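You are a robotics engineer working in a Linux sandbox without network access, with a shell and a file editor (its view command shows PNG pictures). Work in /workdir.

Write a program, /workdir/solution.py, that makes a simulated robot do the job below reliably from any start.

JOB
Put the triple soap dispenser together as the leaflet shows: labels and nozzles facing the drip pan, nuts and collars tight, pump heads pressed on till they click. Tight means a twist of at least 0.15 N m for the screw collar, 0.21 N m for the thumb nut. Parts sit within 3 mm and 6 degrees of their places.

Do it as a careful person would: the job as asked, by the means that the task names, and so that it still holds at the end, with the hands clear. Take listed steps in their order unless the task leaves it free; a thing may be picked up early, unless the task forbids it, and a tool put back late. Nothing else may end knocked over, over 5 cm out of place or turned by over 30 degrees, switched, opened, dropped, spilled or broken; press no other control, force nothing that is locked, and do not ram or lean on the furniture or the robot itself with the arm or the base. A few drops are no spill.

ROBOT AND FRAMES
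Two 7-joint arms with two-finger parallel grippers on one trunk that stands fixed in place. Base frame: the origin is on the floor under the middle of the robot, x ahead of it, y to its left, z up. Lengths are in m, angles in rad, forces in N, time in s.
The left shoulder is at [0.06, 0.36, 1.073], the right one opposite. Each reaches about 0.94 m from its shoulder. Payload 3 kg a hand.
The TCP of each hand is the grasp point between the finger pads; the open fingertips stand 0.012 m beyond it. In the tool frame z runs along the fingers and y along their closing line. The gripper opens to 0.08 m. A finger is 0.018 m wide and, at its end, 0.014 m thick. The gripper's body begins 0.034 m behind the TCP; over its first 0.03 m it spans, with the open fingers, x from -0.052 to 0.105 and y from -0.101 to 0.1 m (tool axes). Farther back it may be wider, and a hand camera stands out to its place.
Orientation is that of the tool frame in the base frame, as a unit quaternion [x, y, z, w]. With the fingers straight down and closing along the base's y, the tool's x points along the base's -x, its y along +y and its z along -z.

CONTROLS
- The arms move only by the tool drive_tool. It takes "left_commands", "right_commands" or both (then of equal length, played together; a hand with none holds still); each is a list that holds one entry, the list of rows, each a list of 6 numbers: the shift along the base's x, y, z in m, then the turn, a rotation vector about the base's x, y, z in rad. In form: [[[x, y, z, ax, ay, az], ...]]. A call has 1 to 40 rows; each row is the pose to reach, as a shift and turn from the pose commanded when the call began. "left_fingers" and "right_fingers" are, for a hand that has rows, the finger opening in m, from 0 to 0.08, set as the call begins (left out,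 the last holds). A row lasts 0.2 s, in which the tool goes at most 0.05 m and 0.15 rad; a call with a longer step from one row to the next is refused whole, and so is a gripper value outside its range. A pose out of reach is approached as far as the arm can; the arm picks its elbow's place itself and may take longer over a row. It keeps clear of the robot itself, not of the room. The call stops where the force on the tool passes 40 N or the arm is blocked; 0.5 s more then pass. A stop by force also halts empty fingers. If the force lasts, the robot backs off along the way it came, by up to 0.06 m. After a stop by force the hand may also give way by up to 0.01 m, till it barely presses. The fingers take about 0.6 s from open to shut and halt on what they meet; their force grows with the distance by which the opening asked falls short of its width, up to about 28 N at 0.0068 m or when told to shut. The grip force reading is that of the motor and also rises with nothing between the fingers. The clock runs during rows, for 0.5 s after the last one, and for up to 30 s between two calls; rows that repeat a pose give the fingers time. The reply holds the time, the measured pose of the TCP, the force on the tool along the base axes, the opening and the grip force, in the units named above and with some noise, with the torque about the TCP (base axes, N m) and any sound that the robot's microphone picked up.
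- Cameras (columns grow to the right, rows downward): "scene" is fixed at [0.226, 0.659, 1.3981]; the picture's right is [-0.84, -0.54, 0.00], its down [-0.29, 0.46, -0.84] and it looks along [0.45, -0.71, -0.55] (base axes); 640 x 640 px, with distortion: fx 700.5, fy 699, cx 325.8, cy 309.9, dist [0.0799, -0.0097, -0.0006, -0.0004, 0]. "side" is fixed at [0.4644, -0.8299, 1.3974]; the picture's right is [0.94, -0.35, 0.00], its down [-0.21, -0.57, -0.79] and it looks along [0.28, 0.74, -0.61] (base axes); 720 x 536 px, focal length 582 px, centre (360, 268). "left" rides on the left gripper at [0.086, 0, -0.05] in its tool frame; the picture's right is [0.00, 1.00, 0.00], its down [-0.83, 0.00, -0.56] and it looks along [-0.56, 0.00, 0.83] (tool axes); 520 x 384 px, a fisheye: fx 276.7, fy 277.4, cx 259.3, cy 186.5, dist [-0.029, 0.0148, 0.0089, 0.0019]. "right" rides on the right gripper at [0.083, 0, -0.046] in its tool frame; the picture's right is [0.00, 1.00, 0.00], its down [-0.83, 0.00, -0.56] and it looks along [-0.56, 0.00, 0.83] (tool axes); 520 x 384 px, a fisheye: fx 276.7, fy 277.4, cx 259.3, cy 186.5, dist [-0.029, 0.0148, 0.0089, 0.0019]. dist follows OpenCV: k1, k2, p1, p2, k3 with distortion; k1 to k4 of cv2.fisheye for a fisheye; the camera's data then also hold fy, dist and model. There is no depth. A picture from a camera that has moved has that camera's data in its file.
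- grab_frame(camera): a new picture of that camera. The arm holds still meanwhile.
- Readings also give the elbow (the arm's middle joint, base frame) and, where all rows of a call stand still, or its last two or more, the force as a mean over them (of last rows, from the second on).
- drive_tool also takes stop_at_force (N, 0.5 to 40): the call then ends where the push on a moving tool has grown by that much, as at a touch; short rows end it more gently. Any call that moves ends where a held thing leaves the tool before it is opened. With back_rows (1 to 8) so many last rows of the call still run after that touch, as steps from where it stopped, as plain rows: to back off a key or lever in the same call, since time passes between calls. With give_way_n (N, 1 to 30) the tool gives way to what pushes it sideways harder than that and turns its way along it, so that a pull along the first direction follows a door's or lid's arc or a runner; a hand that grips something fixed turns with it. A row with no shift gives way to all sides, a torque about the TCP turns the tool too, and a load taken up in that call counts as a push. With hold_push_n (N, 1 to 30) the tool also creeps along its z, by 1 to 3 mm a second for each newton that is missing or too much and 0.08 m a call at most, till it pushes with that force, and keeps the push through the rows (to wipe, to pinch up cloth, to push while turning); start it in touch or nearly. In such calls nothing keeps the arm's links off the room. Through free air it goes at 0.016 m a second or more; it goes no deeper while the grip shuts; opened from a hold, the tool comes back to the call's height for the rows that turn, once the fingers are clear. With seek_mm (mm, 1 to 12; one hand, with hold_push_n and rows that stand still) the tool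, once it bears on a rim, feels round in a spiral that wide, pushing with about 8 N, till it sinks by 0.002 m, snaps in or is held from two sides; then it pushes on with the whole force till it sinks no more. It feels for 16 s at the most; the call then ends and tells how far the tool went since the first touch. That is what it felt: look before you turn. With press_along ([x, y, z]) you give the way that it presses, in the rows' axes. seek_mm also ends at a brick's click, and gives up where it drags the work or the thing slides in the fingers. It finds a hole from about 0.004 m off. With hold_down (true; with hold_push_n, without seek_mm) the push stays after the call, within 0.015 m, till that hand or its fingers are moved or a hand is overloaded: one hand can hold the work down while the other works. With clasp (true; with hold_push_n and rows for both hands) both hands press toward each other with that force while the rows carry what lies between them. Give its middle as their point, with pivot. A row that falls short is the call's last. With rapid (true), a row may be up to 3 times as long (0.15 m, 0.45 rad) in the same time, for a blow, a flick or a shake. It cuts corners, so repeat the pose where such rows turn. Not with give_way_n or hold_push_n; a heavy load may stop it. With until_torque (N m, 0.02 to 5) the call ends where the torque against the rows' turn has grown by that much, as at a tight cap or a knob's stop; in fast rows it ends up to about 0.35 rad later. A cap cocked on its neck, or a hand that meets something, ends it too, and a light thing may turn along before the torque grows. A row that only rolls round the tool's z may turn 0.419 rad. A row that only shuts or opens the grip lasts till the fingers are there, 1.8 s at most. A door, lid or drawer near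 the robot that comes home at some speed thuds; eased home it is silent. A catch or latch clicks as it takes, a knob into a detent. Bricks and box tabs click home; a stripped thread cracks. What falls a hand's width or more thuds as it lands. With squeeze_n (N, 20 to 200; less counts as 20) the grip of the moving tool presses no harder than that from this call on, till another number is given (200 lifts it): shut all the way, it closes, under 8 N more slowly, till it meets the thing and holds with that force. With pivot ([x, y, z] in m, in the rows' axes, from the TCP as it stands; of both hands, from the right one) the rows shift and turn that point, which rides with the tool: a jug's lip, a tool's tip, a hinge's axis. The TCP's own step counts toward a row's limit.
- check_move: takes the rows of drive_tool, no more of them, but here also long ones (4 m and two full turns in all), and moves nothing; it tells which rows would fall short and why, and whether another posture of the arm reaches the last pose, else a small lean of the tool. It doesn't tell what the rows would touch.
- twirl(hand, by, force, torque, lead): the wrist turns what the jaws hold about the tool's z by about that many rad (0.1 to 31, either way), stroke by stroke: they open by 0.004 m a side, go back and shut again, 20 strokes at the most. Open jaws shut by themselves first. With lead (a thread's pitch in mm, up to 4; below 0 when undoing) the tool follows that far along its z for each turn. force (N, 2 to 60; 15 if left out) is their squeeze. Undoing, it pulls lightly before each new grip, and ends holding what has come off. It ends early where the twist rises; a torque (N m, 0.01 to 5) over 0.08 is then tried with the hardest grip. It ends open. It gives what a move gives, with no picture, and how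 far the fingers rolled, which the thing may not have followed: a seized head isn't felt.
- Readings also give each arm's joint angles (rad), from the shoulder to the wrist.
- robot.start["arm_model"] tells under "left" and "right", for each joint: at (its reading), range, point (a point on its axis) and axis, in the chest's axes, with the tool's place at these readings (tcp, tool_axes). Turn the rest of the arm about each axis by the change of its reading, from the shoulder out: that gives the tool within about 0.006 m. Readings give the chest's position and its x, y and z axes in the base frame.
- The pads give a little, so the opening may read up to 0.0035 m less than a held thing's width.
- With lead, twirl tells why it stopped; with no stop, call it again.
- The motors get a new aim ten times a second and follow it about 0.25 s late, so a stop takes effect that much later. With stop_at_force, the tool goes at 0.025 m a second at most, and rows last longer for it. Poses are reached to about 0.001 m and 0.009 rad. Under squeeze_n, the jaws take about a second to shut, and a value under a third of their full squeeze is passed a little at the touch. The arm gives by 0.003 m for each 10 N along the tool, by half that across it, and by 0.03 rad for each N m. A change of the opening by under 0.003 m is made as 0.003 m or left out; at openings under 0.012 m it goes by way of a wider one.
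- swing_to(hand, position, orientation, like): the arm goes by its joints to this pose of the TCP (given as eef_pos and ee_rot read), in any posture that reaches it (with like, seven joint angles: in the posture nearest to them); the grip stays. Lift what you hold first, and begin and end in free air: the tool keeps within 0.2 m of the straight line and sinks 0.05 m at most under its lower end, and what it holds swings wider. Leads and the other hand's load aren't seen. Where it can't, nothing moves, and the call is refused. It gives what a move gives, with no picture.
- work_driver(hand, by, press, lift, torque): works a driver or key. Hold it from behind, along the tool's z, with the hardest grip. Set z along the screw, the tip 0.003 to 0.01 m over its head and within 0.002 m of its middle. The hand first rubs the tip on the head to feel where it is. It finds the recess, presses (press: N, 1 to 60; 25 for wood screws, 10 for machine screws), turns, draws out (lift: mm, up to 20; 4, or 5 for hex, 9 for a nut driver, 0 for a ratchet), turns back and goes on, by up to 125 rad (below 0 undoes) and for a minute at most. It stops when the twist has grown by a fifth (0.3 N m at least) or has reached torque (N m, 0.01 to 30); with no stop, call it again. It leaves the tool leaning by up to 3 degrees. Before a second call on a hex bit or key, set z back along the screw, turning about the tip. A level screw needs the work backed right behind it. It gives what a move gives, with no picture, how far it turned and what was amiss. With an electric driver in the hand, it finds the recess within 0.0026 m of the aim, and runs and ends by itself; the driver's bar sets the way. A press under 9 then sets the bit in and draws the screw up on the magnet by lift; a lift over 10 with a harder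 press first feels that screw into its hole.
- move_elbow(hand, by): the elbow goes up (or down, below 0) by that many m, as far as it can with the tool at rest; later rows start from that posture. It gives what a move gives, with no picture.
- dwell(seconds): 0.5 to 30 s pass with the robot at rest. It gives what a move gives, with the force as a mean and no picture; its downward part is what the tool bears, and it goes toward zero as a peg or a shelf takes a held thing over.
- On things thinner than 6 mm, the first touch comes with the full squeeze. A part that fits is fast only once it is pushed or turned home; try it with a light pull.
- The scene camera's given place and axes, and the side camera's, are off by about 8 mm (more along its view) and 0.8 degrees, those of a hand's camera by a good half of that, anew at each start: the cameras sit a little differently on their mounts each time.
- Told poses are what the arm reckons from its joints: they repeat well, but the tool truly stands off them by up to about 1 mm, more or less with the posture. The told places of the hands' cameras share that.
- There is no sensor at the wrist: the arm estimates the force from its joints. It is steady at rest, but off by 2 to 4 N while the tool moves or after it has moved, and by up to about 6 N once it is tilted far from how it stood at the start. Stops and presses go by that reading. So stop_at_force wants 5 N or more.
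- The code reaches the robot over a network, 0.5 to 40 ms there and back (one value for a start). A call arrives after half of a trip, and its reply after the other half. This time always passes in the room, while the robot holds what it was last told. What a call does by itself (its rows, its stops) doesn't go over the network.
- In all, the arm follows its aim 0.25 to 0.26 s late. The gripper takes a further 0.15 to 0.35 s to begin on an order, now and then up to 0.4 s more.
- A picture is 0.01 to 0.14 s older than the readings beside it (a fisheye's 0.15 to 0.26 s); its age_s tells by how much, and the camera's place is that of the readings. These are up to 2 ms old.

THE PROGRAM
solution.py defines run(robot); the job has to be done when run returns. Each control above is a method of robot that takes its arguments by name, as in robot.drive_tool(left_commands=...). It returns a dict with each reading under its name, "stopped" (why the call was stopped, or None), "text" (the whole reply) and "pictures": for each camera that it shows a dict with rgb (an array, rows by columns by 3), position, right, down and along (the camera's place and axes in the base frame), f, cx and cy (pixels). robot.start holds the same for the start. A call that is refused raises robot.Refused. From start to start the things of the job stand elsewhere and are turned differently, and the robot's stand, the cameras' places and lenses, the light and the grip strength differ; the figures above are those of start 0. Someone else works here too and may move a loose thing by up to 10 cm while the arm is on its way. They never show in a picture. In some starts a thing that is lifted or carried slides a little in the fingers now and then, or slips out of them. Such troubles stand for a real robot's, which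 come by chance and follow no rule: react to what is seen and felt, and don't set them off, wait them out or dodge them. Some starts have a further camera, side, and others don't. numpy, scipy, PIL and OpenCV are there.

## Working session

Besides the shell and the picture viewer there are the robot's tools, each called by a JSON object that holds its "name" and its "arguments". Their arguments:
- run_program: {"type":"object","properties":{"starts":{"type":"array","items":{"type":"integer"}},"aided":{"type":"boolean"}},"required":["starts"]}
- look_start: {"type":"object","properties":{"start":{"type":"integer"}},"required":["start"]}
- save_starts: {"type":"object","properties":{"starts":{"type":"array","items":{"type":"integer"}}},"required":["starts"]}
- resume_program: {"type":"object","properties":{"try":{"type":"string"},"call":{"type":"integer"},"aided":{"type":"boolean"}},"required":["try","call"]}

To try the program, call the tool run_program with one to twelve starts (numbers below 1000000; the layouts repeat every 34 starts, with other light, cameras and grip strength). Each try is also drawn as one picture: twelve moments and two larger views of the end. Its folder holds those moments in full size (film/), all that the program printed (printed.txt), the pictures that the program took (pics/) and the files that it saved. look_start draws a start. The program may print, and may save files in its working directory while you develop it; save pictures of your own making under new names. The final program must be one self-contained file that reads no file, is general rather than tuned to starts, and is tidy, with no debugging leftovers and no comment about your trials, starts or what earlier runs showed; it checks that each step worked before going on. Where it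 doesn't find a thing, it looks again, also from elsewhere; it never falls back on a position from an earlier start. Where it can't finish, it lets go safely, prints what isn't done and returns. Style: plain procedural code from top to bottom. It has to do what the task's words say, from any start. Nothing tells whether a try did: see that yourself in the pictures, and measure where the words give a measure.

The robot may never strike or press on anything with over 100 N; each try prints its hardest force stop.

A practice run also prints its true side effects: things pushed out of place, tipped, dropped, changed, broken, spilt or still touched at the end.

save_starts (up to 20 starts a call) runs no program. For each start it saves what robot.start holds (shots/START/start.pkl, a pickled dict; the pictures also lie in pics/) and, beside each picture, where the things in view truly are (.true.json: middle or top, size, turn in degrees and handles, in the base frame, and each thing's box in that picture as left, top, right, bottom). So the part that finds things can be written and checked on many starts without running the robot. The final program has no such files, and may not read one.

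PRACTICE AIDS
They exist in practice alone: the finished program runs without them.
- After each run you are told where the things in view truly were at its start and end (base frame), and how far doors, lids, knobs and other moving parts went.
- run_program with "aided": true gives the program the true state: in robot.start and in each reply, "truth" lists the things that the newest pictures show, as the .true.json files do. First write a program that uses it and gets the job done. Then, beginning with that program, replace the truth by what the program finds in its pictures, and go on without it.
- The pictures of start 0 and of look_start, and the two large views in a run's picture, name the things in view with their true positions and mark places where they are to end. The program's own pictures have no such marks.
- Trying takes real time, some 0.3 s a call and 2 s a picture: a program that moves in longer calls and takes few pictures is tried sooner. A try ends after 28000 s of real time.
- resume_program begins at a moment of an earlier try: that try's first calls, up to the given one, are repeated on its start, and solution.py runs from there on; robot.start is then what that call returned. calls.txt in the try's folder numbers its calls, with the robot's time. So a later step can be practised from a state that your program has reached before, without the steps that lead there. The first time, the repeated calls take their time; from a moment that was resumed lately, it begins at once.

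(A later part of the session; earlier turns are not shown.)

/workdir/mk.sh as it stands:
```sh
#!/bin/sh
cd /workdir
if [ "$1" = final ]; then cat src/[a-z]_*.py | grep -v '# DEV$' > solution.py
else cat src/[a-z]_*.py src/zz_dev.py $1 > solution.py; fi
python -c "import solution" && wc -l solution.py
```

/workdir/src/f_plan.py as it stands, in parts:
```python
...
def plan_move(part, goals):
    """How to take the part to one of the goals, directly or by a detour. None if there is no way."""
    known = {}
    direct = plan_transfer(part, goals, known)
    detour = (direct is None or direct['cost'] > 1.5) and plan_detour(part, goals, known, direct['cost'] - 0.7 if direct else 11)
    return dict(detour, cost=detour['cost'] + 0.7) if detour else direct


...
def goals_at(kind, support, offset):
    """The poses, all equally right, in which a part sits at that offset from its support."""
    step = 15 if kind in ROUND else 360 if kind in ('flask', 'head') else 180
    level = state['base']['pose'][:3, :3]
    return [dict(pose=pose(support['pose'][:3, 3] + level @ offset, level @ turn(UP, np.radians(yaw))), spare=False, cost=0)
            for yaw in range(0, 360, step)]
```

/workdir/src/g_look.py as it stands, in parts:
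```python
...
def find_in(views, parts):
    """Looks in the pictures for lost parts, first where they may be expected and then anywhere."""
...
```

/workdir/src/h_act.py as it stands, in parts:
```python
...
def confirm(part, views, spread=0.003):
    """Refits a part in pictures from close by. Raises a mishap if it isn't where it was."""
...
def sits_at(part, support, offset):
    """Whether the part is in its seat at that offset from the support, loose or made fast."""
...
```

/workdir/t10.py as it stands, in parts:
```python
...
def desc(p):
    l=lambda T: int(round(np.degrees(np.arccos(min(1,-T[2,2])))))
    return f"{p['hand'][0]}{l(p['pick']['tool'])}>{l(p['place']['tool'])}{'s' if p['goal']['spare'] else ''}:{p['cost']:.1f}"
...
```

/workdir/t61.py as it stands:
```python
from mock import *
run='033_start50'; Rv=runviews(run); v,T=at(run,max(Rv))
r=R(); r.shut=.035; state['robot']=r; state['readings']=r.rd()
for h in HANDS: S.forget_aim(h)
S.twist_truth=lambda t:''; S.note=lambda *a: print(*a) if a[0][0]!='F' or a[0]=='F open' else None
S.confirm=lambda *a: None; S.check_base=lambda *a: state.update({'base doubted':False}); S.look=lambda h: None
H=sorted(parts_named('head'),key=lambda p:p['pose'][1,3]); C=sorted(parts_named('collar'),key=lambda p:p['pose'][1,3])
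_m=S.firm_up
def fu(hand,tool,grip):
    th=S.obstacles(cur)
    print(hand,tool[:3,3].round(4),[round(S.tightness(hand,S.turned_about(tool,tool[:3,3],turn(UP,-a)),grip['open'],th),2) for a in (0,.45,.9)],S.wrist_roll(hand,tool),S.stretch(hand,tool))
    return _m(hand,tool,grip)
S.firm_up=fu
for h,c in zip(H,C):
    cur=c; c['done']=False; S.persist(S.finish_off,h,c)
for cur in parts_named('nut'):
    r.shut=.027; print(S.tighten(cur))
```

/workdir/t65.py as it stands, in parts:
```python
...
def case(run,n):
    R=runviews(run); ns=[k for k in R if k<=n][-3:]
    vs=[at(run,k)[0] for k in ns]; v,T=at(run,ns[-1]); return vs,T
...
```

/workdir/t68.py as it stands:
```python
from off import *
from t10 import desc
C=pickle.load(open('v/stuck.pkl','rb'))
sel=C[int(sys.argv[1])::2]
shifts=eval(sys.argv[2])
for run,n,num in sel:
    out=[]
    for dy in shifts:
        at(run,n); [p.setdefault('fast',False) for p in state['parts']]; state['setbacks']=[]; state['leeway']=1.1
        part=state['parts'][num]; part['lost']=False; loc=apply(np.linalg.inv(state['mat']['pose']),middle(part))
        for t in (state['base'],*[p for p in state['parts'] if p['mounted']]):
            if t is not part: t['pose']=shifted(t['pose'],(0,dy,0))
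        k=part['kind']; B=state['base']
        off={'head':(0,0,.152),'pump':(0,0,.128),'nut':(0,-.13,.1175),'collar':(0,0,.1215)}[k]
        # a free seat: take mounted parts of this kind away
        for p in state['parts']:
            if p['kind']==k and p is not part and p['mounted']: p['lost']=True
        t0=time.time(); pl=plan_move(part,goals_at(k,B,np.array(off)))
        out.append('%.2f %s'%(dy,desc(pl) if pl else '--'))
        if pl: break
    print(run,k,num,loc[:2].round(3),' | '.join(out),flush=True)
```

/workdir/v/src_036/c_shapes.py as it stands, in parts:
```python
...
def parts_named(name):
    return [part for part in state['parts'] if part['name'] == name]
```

```bash
cd /workdir && export OMP_NUM_THREADS=1; (python t10.py 17 30 > v/a.txt & python t61.py > v/b.txt 2>&1; python t10.py 26 >> v/b.txt; wait); cat v/a.txt; tail -15 v/b.txt | cut -c1-400; cat > t70.py <<'EOF'
from t65 import *
from t10 import desc
vs,T=case('036_start142',861); head=[p for p in parts_named('head') if p['lost']][0]; print(head['mounted'],head['pose'][:3,3])
head['haunts']=[]; t0=time.time(); find_in(vs,[head]); print(time.time()-t0,head['lost'],Rotation.from_matrix(head['pose'][:3,:3]).as_euler('xyz',degrees=True))
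pump=min(parts_named('pump'),key=lambda p:np.linalg.norm(p['pose'][:2,3]-head['pose'][:2,3]))
print('sits',sits_at(head,pump,np.array((0,0,.024)))); p=plan_move(head,goals_at('head',pump,np.array((0,0,.024)))); print(desc(p),p['grip']['width'],p['pick']['lifted'][2,3]-p['pick']['tool'][2,3])
confirm(head,vs[:1])
vs,T=case('036_start137',936); head=min(parts_named('head'),key=lambda h:h['pose'][1,3]); confirm(head,vs,.002); print(np.degrees(np.arctan2(head['pose'][1,0],head['pose'][0,0])))
EOF
python t70.py; ./mk.sh
```

```text
== 17 0.0
pan l0>0:0.1 | grat l12>12s:1.5 l0>0:0.4 | park r23>23s:2.1 | body l12>12:0.6 | cond l0>0:0.2 | sham l0>0s:4.1 l55>35s:2.5 l0>0:0.0 (4s)| bar r0>0:0.6 | nut r0>0:0.1 | nut r24>24:1.3 | pump r12>12:0.7 | pump r12>12:0.6 | pump r0>0:0.2 | coll l12>12:0.9 | coll l0>0:0.4 | coll l0>0:0.2 | head r12>12:1.0 (12s)| head r12>12:1.0 (13s)| head r0>0s:2.1 r0>0:0.1 (12s)| 
== 30 -0.1
pan r0>0:0.0 | grat l12>12s:1.5 r0>0:0.4 | park r12>12s:1.4 | body r12>12:0.5 | cond l24>24:1.3 | sham l12>12:0.4 | bar r0>0:0.6 | nut r0>0:0.3 | nut r12>12:0.7 | pump r0>0:0.2 | pump r0>0:0.2 | pump r0>0:0.2 | coll r0>0:0.5 | coll l12>12:1.2 | coll l12>12:0.8 | head r0>0:0.2 | head r12>12:1.0 | head r12>12:1.2 | F open False 
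finish 2.061982735236986 True 
twirl nut torque asked for 10 [-0.  0.  0.]
left [0.7654 0.2302 0.8739] [np.float64(0.85), np.float64(1.04), np.float64(1.38)] 2.015622767595503 0.6293434447556365
F open False 
F open False 
True
twirl nut torque asked for 10 [ 0. -0.  0.]
right [ 0.7647 -0.0305  0.8745] [np.float64(0.94), np.float64(1.11), np.float64(1.12)] 0.8726366372535814 0.6899627259526281
F open False 
F open False 
True

== 26 0.0
pan l0>0:0.1 | grat l12>12s:1.5 l0>0:0.4 | park r23>23s:2.1 | body l12>12:0.5 | cond l0>0:0.2 | sham l12>12:0.7 | bar r0>0:0.6 | nut r0>0:0.2 | nut r24>24:1.3 | pump r12>12:0.7 | pump r12>12:0.6 | pump r0>0:0.2 | coll l12>12:0.9 | coll l0>0:0.4 | coll l0>0:0.2 | head r12>12:1.3 (16s)| head r12>12:1.4 (4s)| head r45>45:2.7 (4s)| 
True [ 0.7648 -0.0036  0.9009]
found head 0.09939524985733651 
found head 0.5493021581039369 
17.528401613235474 False [ 26.8588 -46.7265  -5.724 ]
sits False
l52>0:1.0 0.0628 0.014000000000000012
confirm head 0.47058823529411764 0.97227 0.24203921878639512 [-0.0737 -0.0371 -0.0228] 
confirm head 0.6812080536912751 0.9628133 0.4159311549700823 [-0.5091 -0.8484  0.3449] 
-12.393327402090886
2062 solution.py
```

```bash
cd /workdir && cp -r src v/src_037
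```

```text
(no output)
```

{"name": "run_program", "arguments": {"starts": [177,178,180,187,190,191,192,195,196,199,200,202]}}

```text
start 177: the program ran to its end; ended at 1924 s after 970 calls; force stops 0; side effects: none; picture: runs/037_start177/film.png
truly, at the start (base frame, m): shampoo flask middle [0.798, 0.089, 0.807], turned 2.0 degrees; dip tube pump middle [0.654, -0.323, 0.818], turned -90.0 degrees; conditioner flask middle [0.666, 0.359, 0.764], turned 100.0 degrees; dip tube pump middle [0.72, -0.323, 0.818], turned -90.0 degrees; body wash flask middle [0.728, 0.125, 0.807], turned -87.0 degrees; dip tube pump middle [0.786, -0.323, 0.818], turned -90.0 degrees; lock bar middle [0.848, -0.1, 0.764], turned -90.0 degrees; drip pan middle [0.605, 0.0, 0.758], turned -90.0 degrees; drip grate middle [0.605, -0.214, 0.773], turned -90.0 degrees; screw collar middle [0.64, 0.153, 0.757], turned -169.0 degrees; pump head middle [0.63, -0.39, 0.759], turned -90.0 degrees; screw collar middle [0.763, 0.227, 0.757], turned 30.0 degrees; pump head middle [0.72, -0.39, 0.759], turned -90.0 degrees; screw collar middle [0.82, 0.215, 0.757], turned -90.0 degrees; pump head middle [0.81, -0.39, 0.759], turned -90.0 degrees; thumb nut middle [0.63, -0.449, 0.757], turned 69.0 degrees
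truly, at the end (base frame, m): shampoo flask middle [0.763, -0.031, 0.819], turned -90.0 degrees; dip tube pump middle [0.763, -0.03, 0.842], turned -172.0 degrees; conditioner flask middle [0.764, -0.1, 0.819], turned -91.0 degrees; dip tube pump middle [0.764, -0.099, 0.842], turned 117.0 degrees; body wash flask middle [0.764, -0.17, 0.819], turned -91.0 degrees; dip tube pump middle [0.764, -0.169, 0.842], turned 116.0 degrees; lock bar middle [0.764, -0.099, 0.856], turned 90.0 degrees; drip pan middle [0.701, -0.1, 0.77], turned -90.0 degrees; drip grate middle [0.7, -0.099, 0.779], turned 90.0 degrees; screw collar middle [0.764, -0.17, 0.873], turned -21.0 degrees; pump head middle [0.744, -0.169, 0.905], turned -92.0 degrees; screw collar middle [0.763, -0.031, 0.873], turned 59.0 degrees; pump head middle [0.742, -0.031, 0.905], turned -89.0 degrees; screw collar middle [0.764, -0.1, 0.873], turned -131.0 degrees; pump head middle [0.744, -0.099, 0.905], turned -92.0 degrees; thumb nut middle [0.764, 0.03, 0.868], turned 149.0 degrees
seated 17 calls 970 real 2759

start 178: the program ran to its end; ended at 2024 s after 1023 calls; force stops 0; side effects: none; picture: runs/037_start178/film.png
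truly, at the start (base frame, m): shampoo flask middle [0.82, 0.125, 0.807], turned -86.0 degrees; dip tube pump middle [0.654, -0.323, 0.818], turned -90.0 degrees; conditioner flask middle [0.737, 0.354, 0.764], turned -173.0 degrees; dip tube pump middle [0.72, -0.323, 0.818], turned -90.0 degrees; body wash flask middle [0.728, 0.125, 0.807], turned -87.0 degrees; dip tube pump middle [0.786, -0.323, 0.818], turned -90.0 degrees; lock bar middle [0.848, -0.1, 0.764], turned -90.0 degrees; drip pan middle [0.564, 0.126, 0.758], turned -93.0 degrees; drip grate middle [0.605, -0.214, 0.773], turned -90.0 degrees; screw collar middle [0.669, 0.246, 0.757], turned 89.0 degrees; pump head middle [0.63, -0.39, 0.759], turned -90.0 degrees; screw collar middle [0.658, 0.148, 0.757], turned 18.0 degrees; pump head middle [0.816, -0.365, 0.759], turned -87.0 degrees; screw collar middle [0.811, 0.185, 0.757], turned -98.0 degrees; pump head middle [0.737, -0.473, 0.759], turned -13.0 degrees; thumb nut middle [0.8, -0.464, 0.758], turned 180.0 degrees
truly, at the end (base frame, m): shampoo flask middle [0.764, -0.03, 0.819], turned -91.0 degrees; dip tube pump middle [0.765, -0.03, 0.842], turned -161.0 degrees; conditioner flask middle [0.764, -0.1, 0.819], turned -91.0 degrees; dip tube pump middle [0.764, -0.1, 0.842], turned 179.0 degrees; body wash flask middle [0.764, -0.17, 0.819], turned -91.0 degrees; dip tube pump middle [0.764, -0.17, 0.842], turned -168.0 degrees; lock bar middle [0.763, -0.101, 0.856], turned 90.0 degrees; drip pan middle [0.702, -0.1, 0.77], turned -90.0 degrees; drip grate middle [0.703, -0.099, 0.779], turned 90.0 degrees; screw collar middle [0.764, -0.03, 0.873], turned -91.0 degrees; pump head middle [0.744, -0.099, 0.905], turned -93.0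 degrees; screw collar middle [0.764, -0.1, 0.873], turned 81.0 degrees; pump head middle [0.744, -0.169, 0.905], turned -91.0 degrees; screw collar middle [0.764, -0.17, 0.873], turned -135.0 degrees; pump head middle [0.744, -0.029, 0.905], turned -92.0 degrees; thumb nut middle [0.764, 0.03, 0.868], turned -114.0 degrees
550 t1178 MISHAP the collar is not where it was
seated 17 calls 1023 real 2783

start 180: the program ran to its end; ended at 2148 s after 1100 calls; force stops 0; side effects: none; picture: runs/037_start180/film.png
truly, at the start (base frame, m): shampoo flask middle [0.841, 0.461, 0.764], turned 10.0 degrees; dip tube pump middle [0.654, -0.223, 0.818], turned -90.0 degrees; conditioner flask middle [0.635, 0.225, 0.807], turned -96.0 degrees; dip tube pump middle [0.72, -0.223, 0.818], turned -90.0 degrees; body wash flask middle [0.715, 0.229, 0.807], turned 78.0 degrees; dip tube pump middle [0.786, -0.223, 0.818], turned -90.0 degrees; lock bar middle [0.848, 0.0, 0.764], turned -90.0 degrees; drip pan middle [0.605, 0.1, 0.758], turned -90.0 degrees; drip grate middle [0.605, -0.114, 0.773], turned -90.0 degrees; screw collar middle [0.673, 0.356, 0.757], turned 101.0 degrees; pump head middle [0.638, -0.34, 0.759], turned -179.0 degrees; screw collar middle [0.74, 0.315, 0.757], turned -90.0 degrees; pump head middle [0.72, -0.29, 0.759], turned -90.0 degrees; screw collar middle [0.8, 0.331, 0.757], turned -47.0 degrees; pump head middle [0.836, -0.326, 0.759], turned 121.0 degrees; thumb nut middle [0.689, -0.351, 0.757], turned 14.0 degrees
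truly, at the end (base frame, m): shampoo flask middle [0.765, 0.07, 0.819], turned -91.0 degrees; dip tube pump middle [0.764, 0.07, 0.842], turned 132.0 degrees; conditioner flask middle [0.765, 0.001, 0.819], turned -91.0 degrees; dip tube pump middle [0.766, 0.001, 0.842], turned -175.0 degrees; body wash flask middle [0.765, -0.07, 0.819], turned -91.0 degrees; dip tube pump middle [0.765, -0.07, 0.842], turned 108.0 degrees; lock bar middle [0.765, -0.001, 0.856], turned 90.0 degrees; drip pan middle [0.703, 0.001, 0.77], turned -90.0 degrees; drip grate middle [0.702, 0.0, 0.779], turned -90.0 degrees; screw collar middle [0.765, 0.001, 0.873], turned 51.0 degrees; pump head middle [0.744, 0.07, 0.905], turned -90.0 degrees; screw collar middle [0.765, -0.07, 0.873], turned -76.0 degrees; pump head middle [0.745, 0.002, 0.905], turned -92.0 degrees; screw collar middle [0.765, 0.07, 0.873], turned -59.0 degrees; pump head middle [0.745, -0.07, 0.905], turned -90.0 degrees; thumb nut middle [0.765, 0.13, 0.868], turned -119.0 degrees
522 t1139 MISHAP the collar is not where it was
853 t1774 MISHAP the head did not go into its seat
seated 17 calls 1100 real 3000

start 187: the program ran to its end; ended at 2006 s after 1022 calls; force stops 0; side effects: none; picture: runs/037_start187/film.png
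truly, at the start (base frame, m): shampoo flask middle [0.746, 0.458, 0.764], turned 2.0 degrees; dip tube pump middle [0.654, -0.223, 0.818], turned -90.0 degrees; conditioner flask middle [0.635, 0.225, 0.807], turned -96.0 degrees; dip tube pump middle [0.72, -0.223, 0.818], turned -90.0 degrees; body wash flask middle [0.754, 0.225, 0.807], turned 117.0 degrees; dip tube pump middle [0.786, -0.223, 0.818], turned -90.0 degrees; lock bar middle [0.848, 0.0, 0.764], turned -90.0 degrees; drip pan middle [0.605, 0.1, 0.758], turned -90.0 degrees; drip grate middle [0.605, -0.114, 0.773], turned -90.0 degrees; screw collar middle [0.652, 0.295, 0.757], turned 110.0 degrees; pump head middle [0.63, -0.29, 0.759], turned -90.0 degrees; screw collar middle [0.664, 0.369, 0.757], turned -41.0 degrees; pump head middle [0.834, -0.272, 0.759], turned 21.0 degrees; screw collar middle [0.82, 0.315, 0.757], turned -90.0 degrees; pump head middle [0.659, -0.361, 0.759], turned -106.0 degrees; thumb nut middle [0.81, -0.358, 0.758], turned 123.0 degrees
truly, at the end (base frame, m): shampoo flask middle [0.765, 0.07, 0.819], turned -91.0 degrees; dip tube pump middle [0.766, 0.07, 0.842], turned -171.0 degrees; conditioner flask middle [0.765, 0.0, 0.819], turned -91.0 degrees; dip tube pump middle [0.765, 0.0, 0.842], turned -100.0 degrees; body wash flask middle [0.765, -0.07, 0.819], turned -91.0 degrees; dip tube pump middle [0.765, -0.07, 0.842], turned -168.0 degrees; lock bar middle [0.765, 0.001, 0.856], turned 90.0 degrees; drip pan middle [0.702, 0.0, 0.77], turned -90.0 degrees; drip grate middle [0.703, 0.0, 0.779], turned -90.0 degrees; screw collar middle [0.765, -0.07, 0.873], turned -164.0 degrees; pump head middle [0.745, 0.002, 0.905], turned -93.0 degrees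; screw collar middle [0.765, 0.07, 0.873], turned 118.0 degrees; pump head middle [0.745, -0.069, 0.905], turned -93.0 degrees; screw collar middle [0.765, 0.0, 0.873], turned 121.0 degrees; pump head middle [0.745, 0.071, 0.905], turned -92.0 degrees; thumb nut middle [0.765, -0.13, 0.868], turned 162.0 degrees
90 t169 MISHAP the fingers met something on their way to the pan
841 t1739 MISHAP there is no way to move the head
seated 17 calls 1022 real 2835

start 190: the program ran to its end; ended at 2039 s after 1037 calls; force stops 0; side effects: none; picture: runs/037_start190/film.png
truly, at the start (base frame, m): shampoo flask middle [0.864, 0.147, 0.807], turned 59.0 degrees; dip tube pump middle [0.654, -0.323, 0.818], turned -90.0 degrees; conditioner flask middle [0.635, 0.125, 0.807], turned -96.0 degrees; dip tube pump middle [0.72, -0.323, 0.818], turned -90.0 degrees; body wash flask middle [0.718, 0.089, 0.807], turned 178.0 degrees; dip tube pump middle [0.786, -0.323, 0.818], turned -90.0 degrees; lock bar middle [0.848, -0.1, 0.764], turned -90.0 degrees; drip pan middle [0.605, 0.0, 0.758], turned -90.0 degrees; drip grate middle [0.605, -0.214, 0.773], turned -90.0 degrees; screw collar middle [0.824, 0.266, 0.757], turned -10.0 degrees; pump head middle [0.63, -0.39, 0.759], turned -90.0 degrees; screw collar middle [0.643, 0.2, 0.757], turned -156.0 degrees; pump head middle [0.72, -0.39, 0.759], turned -90.0 degrees; screw collar middle [0.753, 0.24, 0.757], turned -112.0 degrees; pump head middle [0.793, -0.382, 0.759], turned 167.0 degrees; thumb nut middle [0.678, -0.464, 0.757], turned -178.0 degrees
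truly, at the end (base frame, m): shampoo flask middle [0.761, -0.029, 0.819], turned -90.0 degrees; dip tube pump middle [0.76, -0.029, 0.842], turned -168.0 degrees; conditioner flask middle [0.762, -0.099, 0.819], turned -90.0 degrees; dip tube pump middle [0.762, -0.099, 0.842], turned -159.0 degrees; body wash flask middle [0.763, -0.169, 0.819], turned -90.0 degrees; dip tube pump middle [0.763, -0.169, 0.842], turned 123.0 degrees; lock bar middle [0.762, -0.099, 0.856], turned 91.0 degrees; drip pan middle [0.7, -0.099, 0.77], turned -89.0 degrees; drip grate middle [0.7, -0.098, 0.779], turned 91.0 degrees; screw collar middle [0.762, -0.099, 0.873], turned -117.0 degrees; pump head middle [0.742, -0.099, 0.905], turned -92.0 degrees; screw collar middle [0.763, -0.169, 0.873], turned -49.0 degrees; pump head middle [0.743, -0.169, 0.905], turned -91.0 degrees; screw collar middle [0.761, -0.029, 0.873], turned -43.0 degrees; pump head middle [0.74, -0.029, 0.905], turned -90.0 degrees; thumb nut middle [0.76, 0.031, 0.868], turned 8.0 degrees
395 t955 MISHAP row 1 steps farther than a row can; nothing moved
421 t986 MISHAP the nut is not where it was
824 t1749 MISHAP the fingers met something on their way to the head
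seated 17 calls 1036 real 2900

start 191: the program ran to its end; ended at 1950 s after 1006 calls; force stops 0; side effects: none; picture: runs/037_start191/film.png
truly, at the start (base frame, m): shampoo flask middle [0.781, 0.351, 0.798], turned -91.0 degrees; dip tube pump middle [0.654, -0.323, 0.818], turned -90.0 degrees; conditioner flask middle [0.635, 0.125, 0.807], turned -96.0 degrees; dip tube pump middle [0.72, -0.323, 0.818], turned -90.0 degrees; body wash flask middle [0.745, 0.108, 0.807], turned 126.0 degrees; dip tube pump middle [0.786, -0.323, 0.818], turned -90.0 degrees; lock bar middle [0.848, -0.1, 0.764], turned -90.0 degrees; drip pan middle [0.605, 0.0, 0.758], turned -90.0 degrees; drip grate middle [0.605, -0.214, 0.773], turned -90.0 degrees; screw collar middle [0.69, 0.238, 0.757], turned -116.0 degrees; pump head middle [0.63, -0.39, 0.759], turned -90.0 degrees; screw collar middle [0.816, 0.202, 0.757], turned -69.0 degrees; pump head middle [0.72, -0.39, 0.759], turned -90.0 degrees; screw collar middle [0.789, 0.268, 0.757], turned 19.0 degrees; pump head middle [0.81, -0.39, 0.759], turned -90.0 degrees; thumb nut middle [0.775, -0.441, 0.757], turned 39.0 degrees
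truly, at the end (base frame, m): shampoo flask middle [0.764, -0.03, 0.819], turned -90.0 degrees; dip tube pump middle [0.764, -0.03, 0.842], turned -129.0 degrees; conditioner flask middle [0.764, -0.1, 0.819], turned -91.0 degrees; dip tube pump middle [0.764, -0.1, 0.842], turned 119.0 degrees; body wash flask middle [0.764, -0.17, 0.819], turned -91.0 degrees; dip tube pump middle [0.764, -0.17, 0.842], turned -179.0 degrees; lock bar middle [0.765, -0.1, 0.856], turned 90.0 degrees; drip pan middle [0.702, -0.101, 0.77], turned -89.0 degrees; drip grate middle [0.702, -0.1, 0.779], turned 90.0 degrees; screw collar middle [0.764, -0.03, 0.873], turned -114.0 degrees; pump head middle [0.744, -0.099, 0.905], turned -92.0 degrees; screw collar middle [0.764, -0.1, 0.873], turned -173.0 degrees; pump head middle [0.743, -0.17, 0.905], turned -90.0 degrees; screw collar middle [0.764, -0.17, 0.873], turned -173.0 degrees; pump head middle [0.744, -0.029, 0.905], turned -92.0 degrees; thumb nut middle [0.764, 0.03, 0.868], turned 84.0 degrees
seated 17 calls 1006 real 2839

start 192: the program ran to its end; ended at 531 s after 334 calls; force stops 0; side effects: none; picture: runs/037_start192/film.png
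truly, at the start (base frame, m): shampoo flask middle [0.857, 0.271, 0.807], turned 130.0 degrees; dip tube pump middle [0.654, -0.223, 0.818], turned -90.0 degrees; conditioner flask middle [0.635, 0.225, 0.807], turned -96.0 degrees; dip tube pump middle [0.72, -0.223, 0.818], turned -90.0 degrees; body wash flask middle [0.728, 0.225, 0.807], turned -87.0 degrees; dip tube pump middle [0.786, -0.223, 0.818], turned -90.0 degrees; lock bar middle [0.848, 0.0, 0.764], turned -90.0 degrees; drip pan middle [0.605, 0.1, 0.758], turned -90.0 degrees; drip grate middle [0.605, -0.114, 0.773], turned -90.0 degrees; screw collar middle [0.747, 0.369, 0.757], turned 13.0 degrees; pump head middle [0.63, -0.29, 0.759], turned -90.0 degrees; screw collar middle [0.675, 0.319, 0.757], turned -169.0 degrees; pump head middle [0.72, -0.29, 0.759], turned -90.0 degrees; screw collar middle [0.815, 0.363, 0.757], turned -73.0 degrees; pump head middle [0.81, -0.29, 0.759], turned -90.0 degrees; thumb nut middle [0.692, -0.34, 0.757], turned 149.0 degrees
truly, at the end (base frame, m): shampoo flask middle [0.857, 0.271, 0.807], turned 130.0 degrees; dip tube pump middle [0.654, -0.223, 0.818], turned -90.0 degrees; conditioner flask middle [0.635, 0.225, 0.807], turned -96.0 degrees; dip tube pump middle [0.72, -0.223, 0.818], turned -90.0 degrees; body wash flask middle [0.728, 0.225, 0.807], turned -87.0 degrees; dip tube pump middle [0.786, -0.223, 0.818], turned -90.0 degrees; lock bar middle [0.848, 0.0, 0.764], turned -90.0 degrees; drip pan middle [0.705, -0.001, 0.77], turned -90.0 degrees; drip grate middle [0.705, -0.001, 0.779], turned -90.0 degrees; screw collar middle [0.747, 0.369, 0.757], turned 13.0 degrees; pump head middle [0.63, -0.29, 0.759], turned -90.0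 degrees; screw collar middle [0.675, 0.319, 0.757], turned -169.0 degrees; pump head middle [0.72, -0.29, 0.759], turned -90.0 degrees; screw collar middle [0.815, 0.363, 0.757], turned -73.0 degrees; pump head middle [0.81, -0.29, 0.759], turned -90.0 degrees; thumb nut middle [0.692, -0.34, 0.757], turned 149.0 degrees
127 t235 MISHAP the fingers met something on their way to the grate
213 t352 MISHAP the bar is not where it was
230 t376 MISHAP there is no way to move the bar
Stopped because there is no way to move the bar. Not done: shampoo, conditioner, body wash, bar, collar, collar, collar, pump, pump, pump, head, head, head, nut, nut.
seated 2 calls 334 real 598

start 195: the program ran to its end; ended at 1837 s after 924 calls; force stops 0; side effects: none; picture: runs/037_start195/film.png
truly, at the start (base frame, m): shampoo flask middle [0.737, 0.195, 0.807], turned -13.0 degrees; dip tube pump middle [0.654, -0.223, 0.818], turned -90.0 degrees; conditioner flask middle [0.698, 0.417, 0.801], turned 151.0 degrees; dip tube pump middle [0.72, -0.223, 0.818], turned -90.0 degrees; body wash flask middle [0.83, 0.464, 0.798], turned -142.0 degrees; dip tube pump middle [0.786, -0.223, 0.818], turned -90.0 degrees; lock bar middle [0.848, 0.0, 0.764], turned -90.0 degrees; drip pan middle [0.558, 0.219, 0.758], turned 86.0 degrees; drip grate middle [0.605, -0.114, 0.773], turned -90.0 degrees; screw collar middle [0.719, 0.263, 0.757], turned 29.0 degrees; pump head middle [0.657, -0.359, 0.759], turned 174.0 degrees; screw collar middle [0.76, 0.356, 0.757], turned -176.0 degrees; pump head middle [0.72, -0.29, 0.759], turned -90.0 degrees; screw collar middle [0.82, 0.294, 0.757], turned -90.0 degrees; pump head middle [0.81, -0.29, 0.759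], turned -90.0 degrees; thumb nut middle [0.777, -0.359, 0.757], turned 56.0 degrees
truly, at the end (base frame, m): shampoo flask middle [0.764, 0.07, 0.819], turned -91.0 degrees; dip tube pump middle [0.765, 0.07, 0.842], turned -17.0 degrees; conditioner flask middle [0.764, 0.0, 0.819], turned -91.0 degrees; dip tube pump middle [0.764, 0.001, 0.842], turned -1.0 degrees; body wash flask middle [0.764, -0.07, 0.819], turned -91.0 degrees; dip tube pump middle [0.764, -0.069, 0.842], turned -171.0 degrees; lock bar middle [0.765, 0.0, 0.856], turned 90.0 degrees; drip pan middle [0.703, 0.002, 0.77], turned 90.0 degrees; drip grate middle [0.702, 0.001, 0.779], turned -90.0 degrees; screw collar middle [0.764, -0.07, 0.873], turned 121.0 degrees; pump head middle [0.744, 0.07, 0.905], turned -91.0 degrees; screw collar middle [0.764, 0.07, 0.873], turned 130.0 degrees; pump head middle [0.744, 0.001, 0.905], turned -91.0 degrees; screw collar middle [0.764, 0.0, 0.873], turned -152.0 degrees; pump head middle [0.744, -0.068, 0.905], turned -92.0 degrees; thumb nut middle [0.764, -0.13, 0.868], turned -35.0 degrees
seated 17 calls 924 real 2648

start 196: the program ran to its end; ended at 1873 s after 951 calls; force stops 0; side effects: none; picture: runs/037_start196/film.png
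truly, at the start (base frame, m): shampoo flask middle [0.862, 0.192, 0.807], turned 153.0 degrees; dip tube pump middle [0.654, -0.223, 0.818], turned -90.0 degrees; conditioner flask middle [0.635, 0.225, 0.807], turned -96.0 degrees; dip tube pump middle [0.72, -0.223, 0.818], turned -90.0 degrees; body wash flask middle [0.741, 0.219, 0.807], turned 158.0 degrees; dip tube pump middle [0.786, -0.223, 0.818], turned -90.0 degrees; lock bar middle [0.848, 0.0, 0.764], turned -90.0 degrees; drip pan middle [0.605, 0.1, 0.758], turned -90.0 degrees; drip grate middle [0.605, -0.114, 0.773], turned -90.0 degrees; screw collar middle [0.629, 0.368, 0.757], turned 45.0 degrees; pump head middle [0.626, -0.362, 0.759], turned -125.0 degrees; screw collar middle [0.728, 0.345, 0.757], turned -146.0 degrees; pump head middle [0.734, -0.286, 0.759], turned -50.0 degrees; screw collar middle [0.808, 0.314, 0.757], turned -20.0 degrees; pump head middle [0.81, -0.29, 0.759], turned -90.0 degrees; thumb nut middle [0.72, -0.35, 0.757], turned -90.0 degrees
truly, at the end (base frame, m): shampoo flask middle [0.765, 0.07, 0.819], turned -91.0 degrees; dip tube pump middle [0.765, 0.07, 0.842], turned 147.0 degrees; conditioner flask middle [0.765, 0.0, 0.819], turned -91.0 degrees; dip tube pump middle [0.765, 0.0, 0.842], turned -153.0 degrees; body wash flask middle [0.766, -0.07, 0.819], turned -91.0 degrees; dip tube pump middle [0.765, -0.071, 0.842], turned -167.0 degrees; lock bar middle [0.765, 0.0, 0.856], turned 90.0 degrees; drip pan middle [0.704, 0.0, 0.77], turned -90.0 degrees; drip grate middle [0.704, 0.0, 0.779], turned -90.0 degrees; screw collar middle [0.765, 0.07, 0.873], turned -31.0 degrees; pump head middle [0.745, 0.071, 0.905], turned -93.0 degrees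; screw collar middle [0.765, 0.0, 0.873], turned 67.0 degrees; pump head middle [0.745, -0.07, 0.905], turned -93.0 degrees; screw collar middle [0.766, -0.07, 0.873], turned -67.0 degrees; pump head middle [0.745, 0.001, 0.905], turned -93.0 degrees; thumb nut middle [0.765, -0.13, 0.868], turned -86.0 degrees
seated 17 calls 951 real 2684

start 199: the program ran to its end; ended at 1886 s after 942 calls; force stops 0; side effects: none; picture: runs/037_start199/film.png
truly, at the start (base frame, m): shampoo flask middle [0.734, 0.284, 0.807], turned 126.0 degrees; dip tube pump middle [0.654, -0.173, 0.818], turned -90.0 degrees; conditioner flask middle [0.635, 0.275, 0.807], turned -96.0 degrees; dip tube pump middle [0.72, -0.173, 0.818], turned -90.0 degrees; body wash flask middle [0.816, 0.425, 0.807], turned 101.0 degrees; dip tube pump middle [0.786, -0.173, 0.818], turned -90.0 degrees; lock bar middle [0.848, 0.05, 0.764], turned -90.0 degrees; drip pan middle [0.605, 0.15, 0.758], turned -90.0 degrees; drip grate middle [0.605, -0.064, 0.773], turned -90.0 degrees; screw collar middle [0.681, 0.379, 0.757], turned -30.0 degrees; pump head middle [0.652, -0.247, 0.759], turned -67.0 degrees; screw collar middle [0.74, 0.365, 0.757], turned -90.0 degrees; pump head middle [0.643, -0.308, 0.759], turned 69.0 degrees; screw collar middle [0.82, 0.365, 0.757], turned -90.0 degrees; pump head middle [0.81, -0.24, 0.759], turned -90.0 degrees; thumb nut middle [0.739, -0.294, 0.757], turned 46.0 degrees
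truly, at the end (base frame, m): shampoo flask middle [0.765, 0.12, 0.819], turned -92.0 degrees; dip tube pump middle [0.765, 0.12, 0.842], turned 122.0 degrees; conditioner flask middle [0.766, 0.049, 0.819], turned -90.0 degrees; dip tube pump middle [0.765, 0.049, 0.842], turned -151.0 degrees; body wash flask middle [0.765, -0.021, 0.819], turned -90.0 degrees; dip tube pump middle [0.765, -0.021, 0.842], turned 128.0 degrees; lock bar middle [0.765, 0.049, 0.856], turned -91.0 degrees; drip pan middle [0.703, 0.049, 0.77], turned -90.0 degrees; drip grate middle [0.703, 0.048, 0.779], turned -90.0 degrees; screw collar middle [0.765, 0.12, 0.873], turned 153.0 degrees; pump head middle [0.745, -0.021, 0.905], turned -90.0 degrees; screw collar middle [0.766, 0.049, 0.873], turned -153.0 degrees; pump head middle [0.745, 0.121, 0.905], turned -93.0 degrees; screw collar middle [0.765, -0.021, 0.873], turned -176.0 degrees; pump head middle [0.745, 0.049, 0.905], turned -90.0 degrees; thumb nut middle [0.765, -0.08, 0.868], turned 103.0 degrees
485 t1072 MISHAP the collar is not where it was
seated 17 calls 942 real 2686

start 200: the program ran to its end; ended at 2203 s after 1102 calls; force stops 0; side effects: none; picture: runs/037_start200/film.png
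truly, at the start (base frame, m): shampoo flask middle [0.779, 0.355, 0.798], turned -5.0 degrees; dip tube pump middle [0.654, -0.323, 0.818], turned -90.0 degrees; conditioner flask middle [0.828, 0.132, 0.807], turned 156.0 degrees; dip tube pump middle [0.72, -0.323, 0.818], turned -90.0 degrees; body wash flask middle [0.728, 0.125, 0.807], turned -87.0 degrees; dip tube pump middle [0.786, -0.323, 0.818], turned -90.0 degrees; lock bar middle [0.848, -0.1, 0.764], turned -90.0 degrees; drip pan middle [0.605, 0.0, 0.758], turned -90.0 degrees; drip grate middle [0.605, -0.214, 0.773], turned -90.0 degrees; screw collar middle [0.636, 0.185, 0.757], turned -76.0 degrees; pump head middle [0.66, -0.461, 0.759], turned -112.0 degrees; screw collar middle [0.74, 0.215, 0.757], turned -90.0 degrees; pump head middle [0.704, -0.379, 0.759], turned -134.0 degrees; screw collar middle [0.831, 0.236, 0.757], turned 9.0 degrees; pump head middle [0.81, -0.39, 0.759], turned -90.0 degrees; thumb nut middle [0.72, -0.45, 0.757], turned -90.0 degrees
truly, at the end (base frame, m): shampoo flask middle [0.764, -0.03, 0.819], turned -91.0 degrees; dip tube pump middle [0.764, -0.03, 0.842], turned -166.0 degrees; conditioner flask middle [0.764, -0.1, 0.819], turned -91.0 degrees; dip tube pump middle [0.764, -0.099, 0.842], turned -164.0 degrees; body wash flask middle [0.764, -0.169, 0.819], turned -91.0 degrees; dip tube pump middle [0.764, -0.169, 0.842], turned -166.0 degrees; lock bar middle [0.763, -0.099, 0.856], turned 90.0 degrees; drip pan middle [0.703, -0.1, 0.77], turned -90.0 degrees; drip grate middle [0.702, -0.1, 0.779], turned 90.0 degrees; screw collar middle [0.764, -0.169, 0.873], turned -154.0 degrees; pump head middle [0.744, -0.029, 0.905], turned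 -91.0 degrees; screw collar middle [0.764, -0.03, 0.873], turned 23.0 degrees; pump head middle [0.744, -0.168, 0.905], turned -93.0 degrees; screw collar middle [0.764, -0.1, 0.873], turned -71.0 degrees; pump head middle [0.744, -0.098, 0.905], turned -93.0 degrees; thumb nut middle [0.764, -0.23, 0.868], turned -4.0 degrees
126 t244 MISHAP the pan is not where it was
154 t285 MISHAP the fingers did not close on the pan
171 t306 MISHAP there is no way to move the pan
198 t370 MISHAP the fingers did not close on the pan
215 t391 MISHAP there is no way to move the pan
seated 17 calls 1102 real 2999

start 202: the program ran to its end; ended at 2028 s after 1014 calls; force stops 0; side effects: none; picture: runs/037_start202/film.png
truly, at the start (base frame, m): shampoo flask middle [0.74, 0.448, 0.798], turned -13.0 degrees; dip tube pump middle [0.654, -0.223, 0.818], turned -90.0 degrees; conditioner flask middle [0.635, 0.225, 0.807], turned -96.0 degrees; dip tube pump middle [0.72, -0.223, 0.818], turned -90.0 degrees; body wash flask middle [0.801, 0.218, 0.807], turned 67.0 degrees; dip tube pump middle [0.786, -0.223, 0.818], turned -90.0 degrees; lock bar middle [0.848, 0.0, 0.764], turned -90.0 degrees; drip pan middle [0.565, 0.238, 0.758], turned 90.0 degrees; drip grate middle [0.605, -0.114, 0.773], turned -90.0 degrees; screw collar middle [0.66, 0.315, 0.757], turned -90.0 degrees; pump head middle [0.63, -0.29, 0.759], turned -90.0 degrees; screw collar middle [0.76, 0.339, 0.757], turned 44.0 degrees; pump head middle [0.655, -0.371, 0.759], turned 40.0 degrees; screw collar middle [0.834, 0.298, 0.757], turned -155.0 degrees; pump head middle [0.834, -0.298, 0.759], turned 169.0 degrees; thumb nut middle [0.779, -0.342, 0.757], turned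 71.0 degrees
truly, at the end (base frame, m): shampoo flask middle [0.764, 0.07, 0.819], turned -91.0 degrees; dip tube pump middle [0.764, 0.071, 0.842], turned 165.0 degrees; conditioner flask middle [0.764, 0.0, 0.819], turned -91.0 degrees; dip tube pump middle [0.764, 0.001, 0.842], turned -152.0 degrees; body wash flask middle [0.764, -0.07, 0.819], turned -91.0 degrees; dip tube pump middle [0.764, -0.07, 0.842], turned 175.0 degrees; lock bar middle [0.764, 0.0, 0.856], turned 90.0 degrees; drip pan middle [0.701, 0.001, 0.77], turned 89.0 degrees; drip grate middle [0.702, 0.0, 0.779], turned -91.0 degrees; screw collar middle [0.764, 0.07, 0.873], turned -136.0 degrees; pump head middle [0.744, -0.069, 0.905], turned -93.0 degrees; screw collar middle [0.764, 0.0, 0.873], turned -3.0 degrees; pump head middle [0.744, 0.072, 0.905], turned -93.0 degrees; screw collar middle [0.764, -0.07, 0.873], turned -163.0 degrees; pump head middle [0.744, 0.001, 0.905], turned -92.0 degrees; thumb nut middle [0.764, -0.13, 0.868], turned -81.0 degrees
296 t485 MISHAP the nut slipped out of the fingers
seated 17 calls 1014 real 2835
```

```bash
cd /workdir; sed -n '/PLAN grate/,$p' runs/037_start192/log.txt | cut -c1-200 | head -70
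```

```text
120 t223 PLAN grate left 0.37 seat [0.000 -0.001 -1.000 0.593 -0.116 0.788] [0.000 -0.000 -1.000 0.707 -0.001 0.793] 0.0052
125 t232 confirm grate 0.44 0.57 0.24 [5.7 0.4 0.3] 
127 t235 MISHAP the fingers met something on their way to the grate
144 t256 base 0.58 [0.292 0.106 0.007] 0.01972 [0.768 -0.000 0.750]
160 t276 found grate 0.47 
160 t276 PLAN grate left 1.75 spare [0.001 -0.209 -0.978 0.607 -0.115 0.788] [0.000 -0.208 -0.978 0.603 0.044 0.778] 0.0052
165 t285 confirm grate 0.71 0.82 0.45 [0.569 0.362 0.048] 
169 t290 confirm grate 0.46 0.80 0.29 [0.407 -0.159 0.123] 
170 t292 gripped grate 0.0052 0.0052 36.90 [1.3 -0.6 -1.1]
176 t298 held grate 0.53 [0.447 0.971 -1.049] [-0.480 -0.105 0.345]  0.0052
178 t301 lowered grate 1.00 True [0.0000 0.0000]
182 t306 confirm grate 0.74 0.85 0.50 [0.541 -0.068 -0.039] 
182 t306 PLAN grate left 0.37 seat [0.000 0.000 -1.000 0.603 0.044 0.778] [0.000 -0.000 -1.000 0.707 -0.001 0.793] 0.0052
187 t313 confirm grate 0.73 0.88 0.53 [-0.083 -0.355 0.026] 
191 t318 confirm grate 0.58 0.91 0.43 [0.056 0.365 0.609] 
192 t320 gripped grate 0.0051 0.0052 36.80 [0.500 0.700 -1.100]
198 t325 held grate 0.40 [0.205 0.712 -0.483] [-0.374 0.046 0.639]  0.0051
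200 t328 lowered grate 1.70 True [0.0000 0.0000]
204 t333 confirm grate 0.60 1.00 0.33 [0.891 -0.129 0.017] 
204 t333 PLAN bar right 2.13 spare [0.422 0.000 -0.906 0.850 -0.034 0.771] [-0.388 0.047 -0.921 0.594 -0.066 0.768] 0.0406
213 t352 confirm bar 0.61 0.85 0.57 [-14.6 -2.1 0.1] 
213 t352 MISHAP the bar is not where it was
230 t376 found bar 0.73 
230 t376 MISHAP there is no way to move the bar
247 t401 found bar 0.74 
247 t401 MISHAP there is no way to move the bar
264 t426 found bar 0.74 
264 t426 MISHAP there is no way to move the bar
281 t451 found bar 0.74 
281 t451 MISHAP there is no way to move the bar
298 t476 found bar 0.73 
298 t476 MISHAP there is no way to move the bar
315 t500 found bar 0.74 
315 t500 MISHAP there is no way to move the bar
332 t524 found bar 0.73 
332 t524 MISHAP there is no way to move the bar
```

View /workdir/runs/037_start192/film.png

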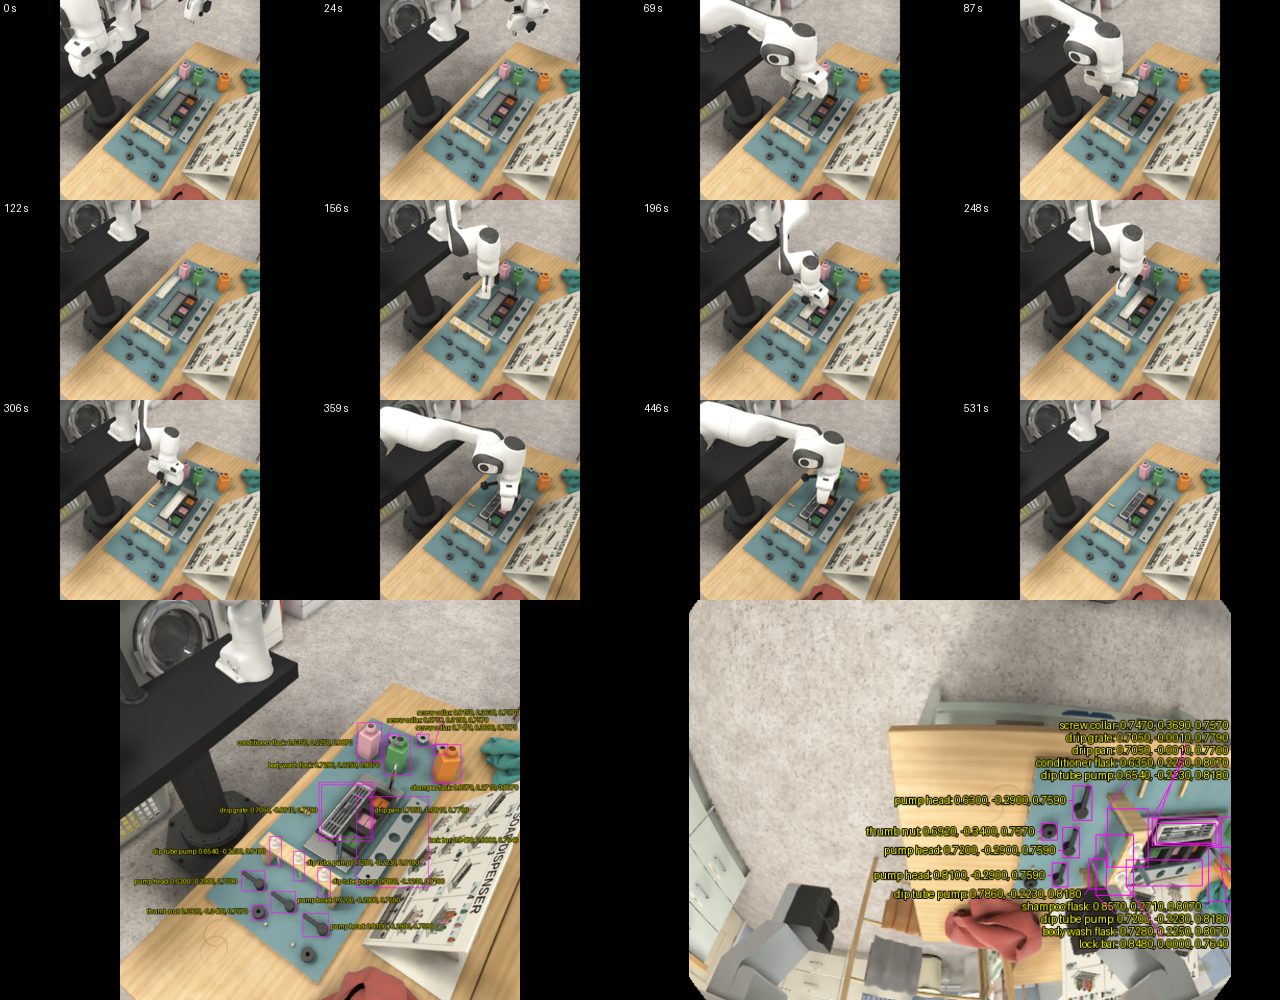

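```bash
cd /workdir && sed -n '1,/PLAN grate/p' runs/037_start192/log.txt | cut -c1-200; grep -h "calibrated\| touch " runs/037_start*/log.txt | awk '{printf "%s ", ($3=="touch")? $5 : $4" "$5" "$6} NR%6==0{print ""}' | head -20
```

```text
4 t5 first 0.68 [0.768 0.002 0.751]
23 t30 calibrated [0.753 -0.001 0.756] [-0.0044 0.0017 -0.0058 -0.0019 0.0047 0.0060]
23 t30 found bar 0.68 
23 t30 found shampoo 0.49 
23 t30 found conditioner 0.42 
23 t30 found body wash 0.37 
23 t30 found pan 0.45 
23 t30 found collar 0.53 
23 t30 found collar 0.53 
23 t30 found collar 0.53 
29 t62 first 0.78 [0.757 -0.006 0.758]
48 t88 calibrated [0.765 0.000 0.746] [0.0024 -0.0000 0.0146 0.0013 0.0063 -0.0022]
48 t88 found grate 0.51 
48 t88 found head 0.46 
48 t88 found head 0.44 
48 t88 found head 0.40 
48 t88 found nut 0.62 
48 t88 found nut 0.55 
53 t113 touch right 0.002956 [0.703 -0.000 0.770]
55 t116 touch right 0.003156 [0.703 -0.000 0.770]
64 t138 touch left -0.005963 [0.691 -0.001 0.780]
66 t140 touch left -0.005863 [0.691 -0.001 0.780]
83 t163 base 0.63 [14.8 0.7 0.1] -0.17 [0.767 -0.000 0.750]
83 t163 PLAN pan left 0.08533 seat [0.000 -0.000 -1.000 0.582 0.098 0.770] [0.000 -0.000 -1.000 0.682 -0.000 0.781] 0.0023
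88 t172 confirm pan 0.64 1.00 0.61 [1.5 0.2 -0.3] 
92 t176 confirm pan 0.51 0.99 0.43 [0.082 -0.021 0.145] 
93 t178 gripped pan 0.0022 0.0023 37.60 [1.0 -1.6 -0.7]
99 t184 held pan 0.65 [1.1 0.6 -0.7] [0.345 -0.508 0.278]  0.0022
101 t187 lowered pan 1.57 True [0.0000 0.0000]
102 t187 STOP drive_tool stopped in row 3 (left hand): it sank and bears again, or is held from two sides; the commanded pose is now the measured one
102 t196 sought pan [1.2 -0.9 1.9]
120 t223 base 0.56 [-0.188 -0.078 0.004] -0.02203 [0.767 -0.000 0.750]
120 t223 confirm pan 0.46 0.81 0.48 [1.4 -0.8 -0.8] 
120 t223 PLAN grate left 0.37 seat [0.000 -0.001 -1.000 0.593 -0.116 0.788] [0.000 -0.000 -1.000 0.707 -0.001 0.793] 0.0052
[0.766 -0.099 0.746] [0.764 -0.098 0.741] 0.006267 0.006267 0.004019 0.003819 
[0.765 -0.100 0.746] [0.765 -0.098 0.746] 0.004294 0.004394 0.003959 0.003859 
[0.766 0.000 0.749] [0.766 -0.001 0.749] -0.0002884 -0.0001884 -3.173e-05 -0.0001317 
[0.765 -0.001 0.746] [0.764 0.000 0.751] -0.001803 -0.001603 0.002282 0.002182 
[0.766 -0.101 0.747] [0.765 -0.098 0.743] 0.006986 0.006786 0.001518 0.001418 
[0.766 -0.101 0.748] [0.765 -0.100 0.749] -0.0003426 -0.0004426 0.001742 0.001842 
[0.753 -0.001 0.756] [0.765 0.000 0.746] 0.002956 0.003156 -0.005963 -0.005863 
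[0.766 0.002 0.749] [0.765 0.000 0.749] 0.0008283 0.0007283 3.773e-05 -0.0002623 
[0.765 -0.001 0.746] [0.765 -0.000 0.750] -0.0009681 -0.0008681 0.003262 0.002962 
[0.765 0.049 0.744] [0.765 0.050 0.746] 0.00256 0.00256 0.005162 0.005062 
[0.764 -0.100 0.749] [0.764 -0.099 0.751] -0.002609 -0.002709 3.991e-05 -6.009e-05 
[0.765 0.000 0.745] [0.765 0.000 0.749] 0.000104 4.043e-06 0.004112 0.004012 
```

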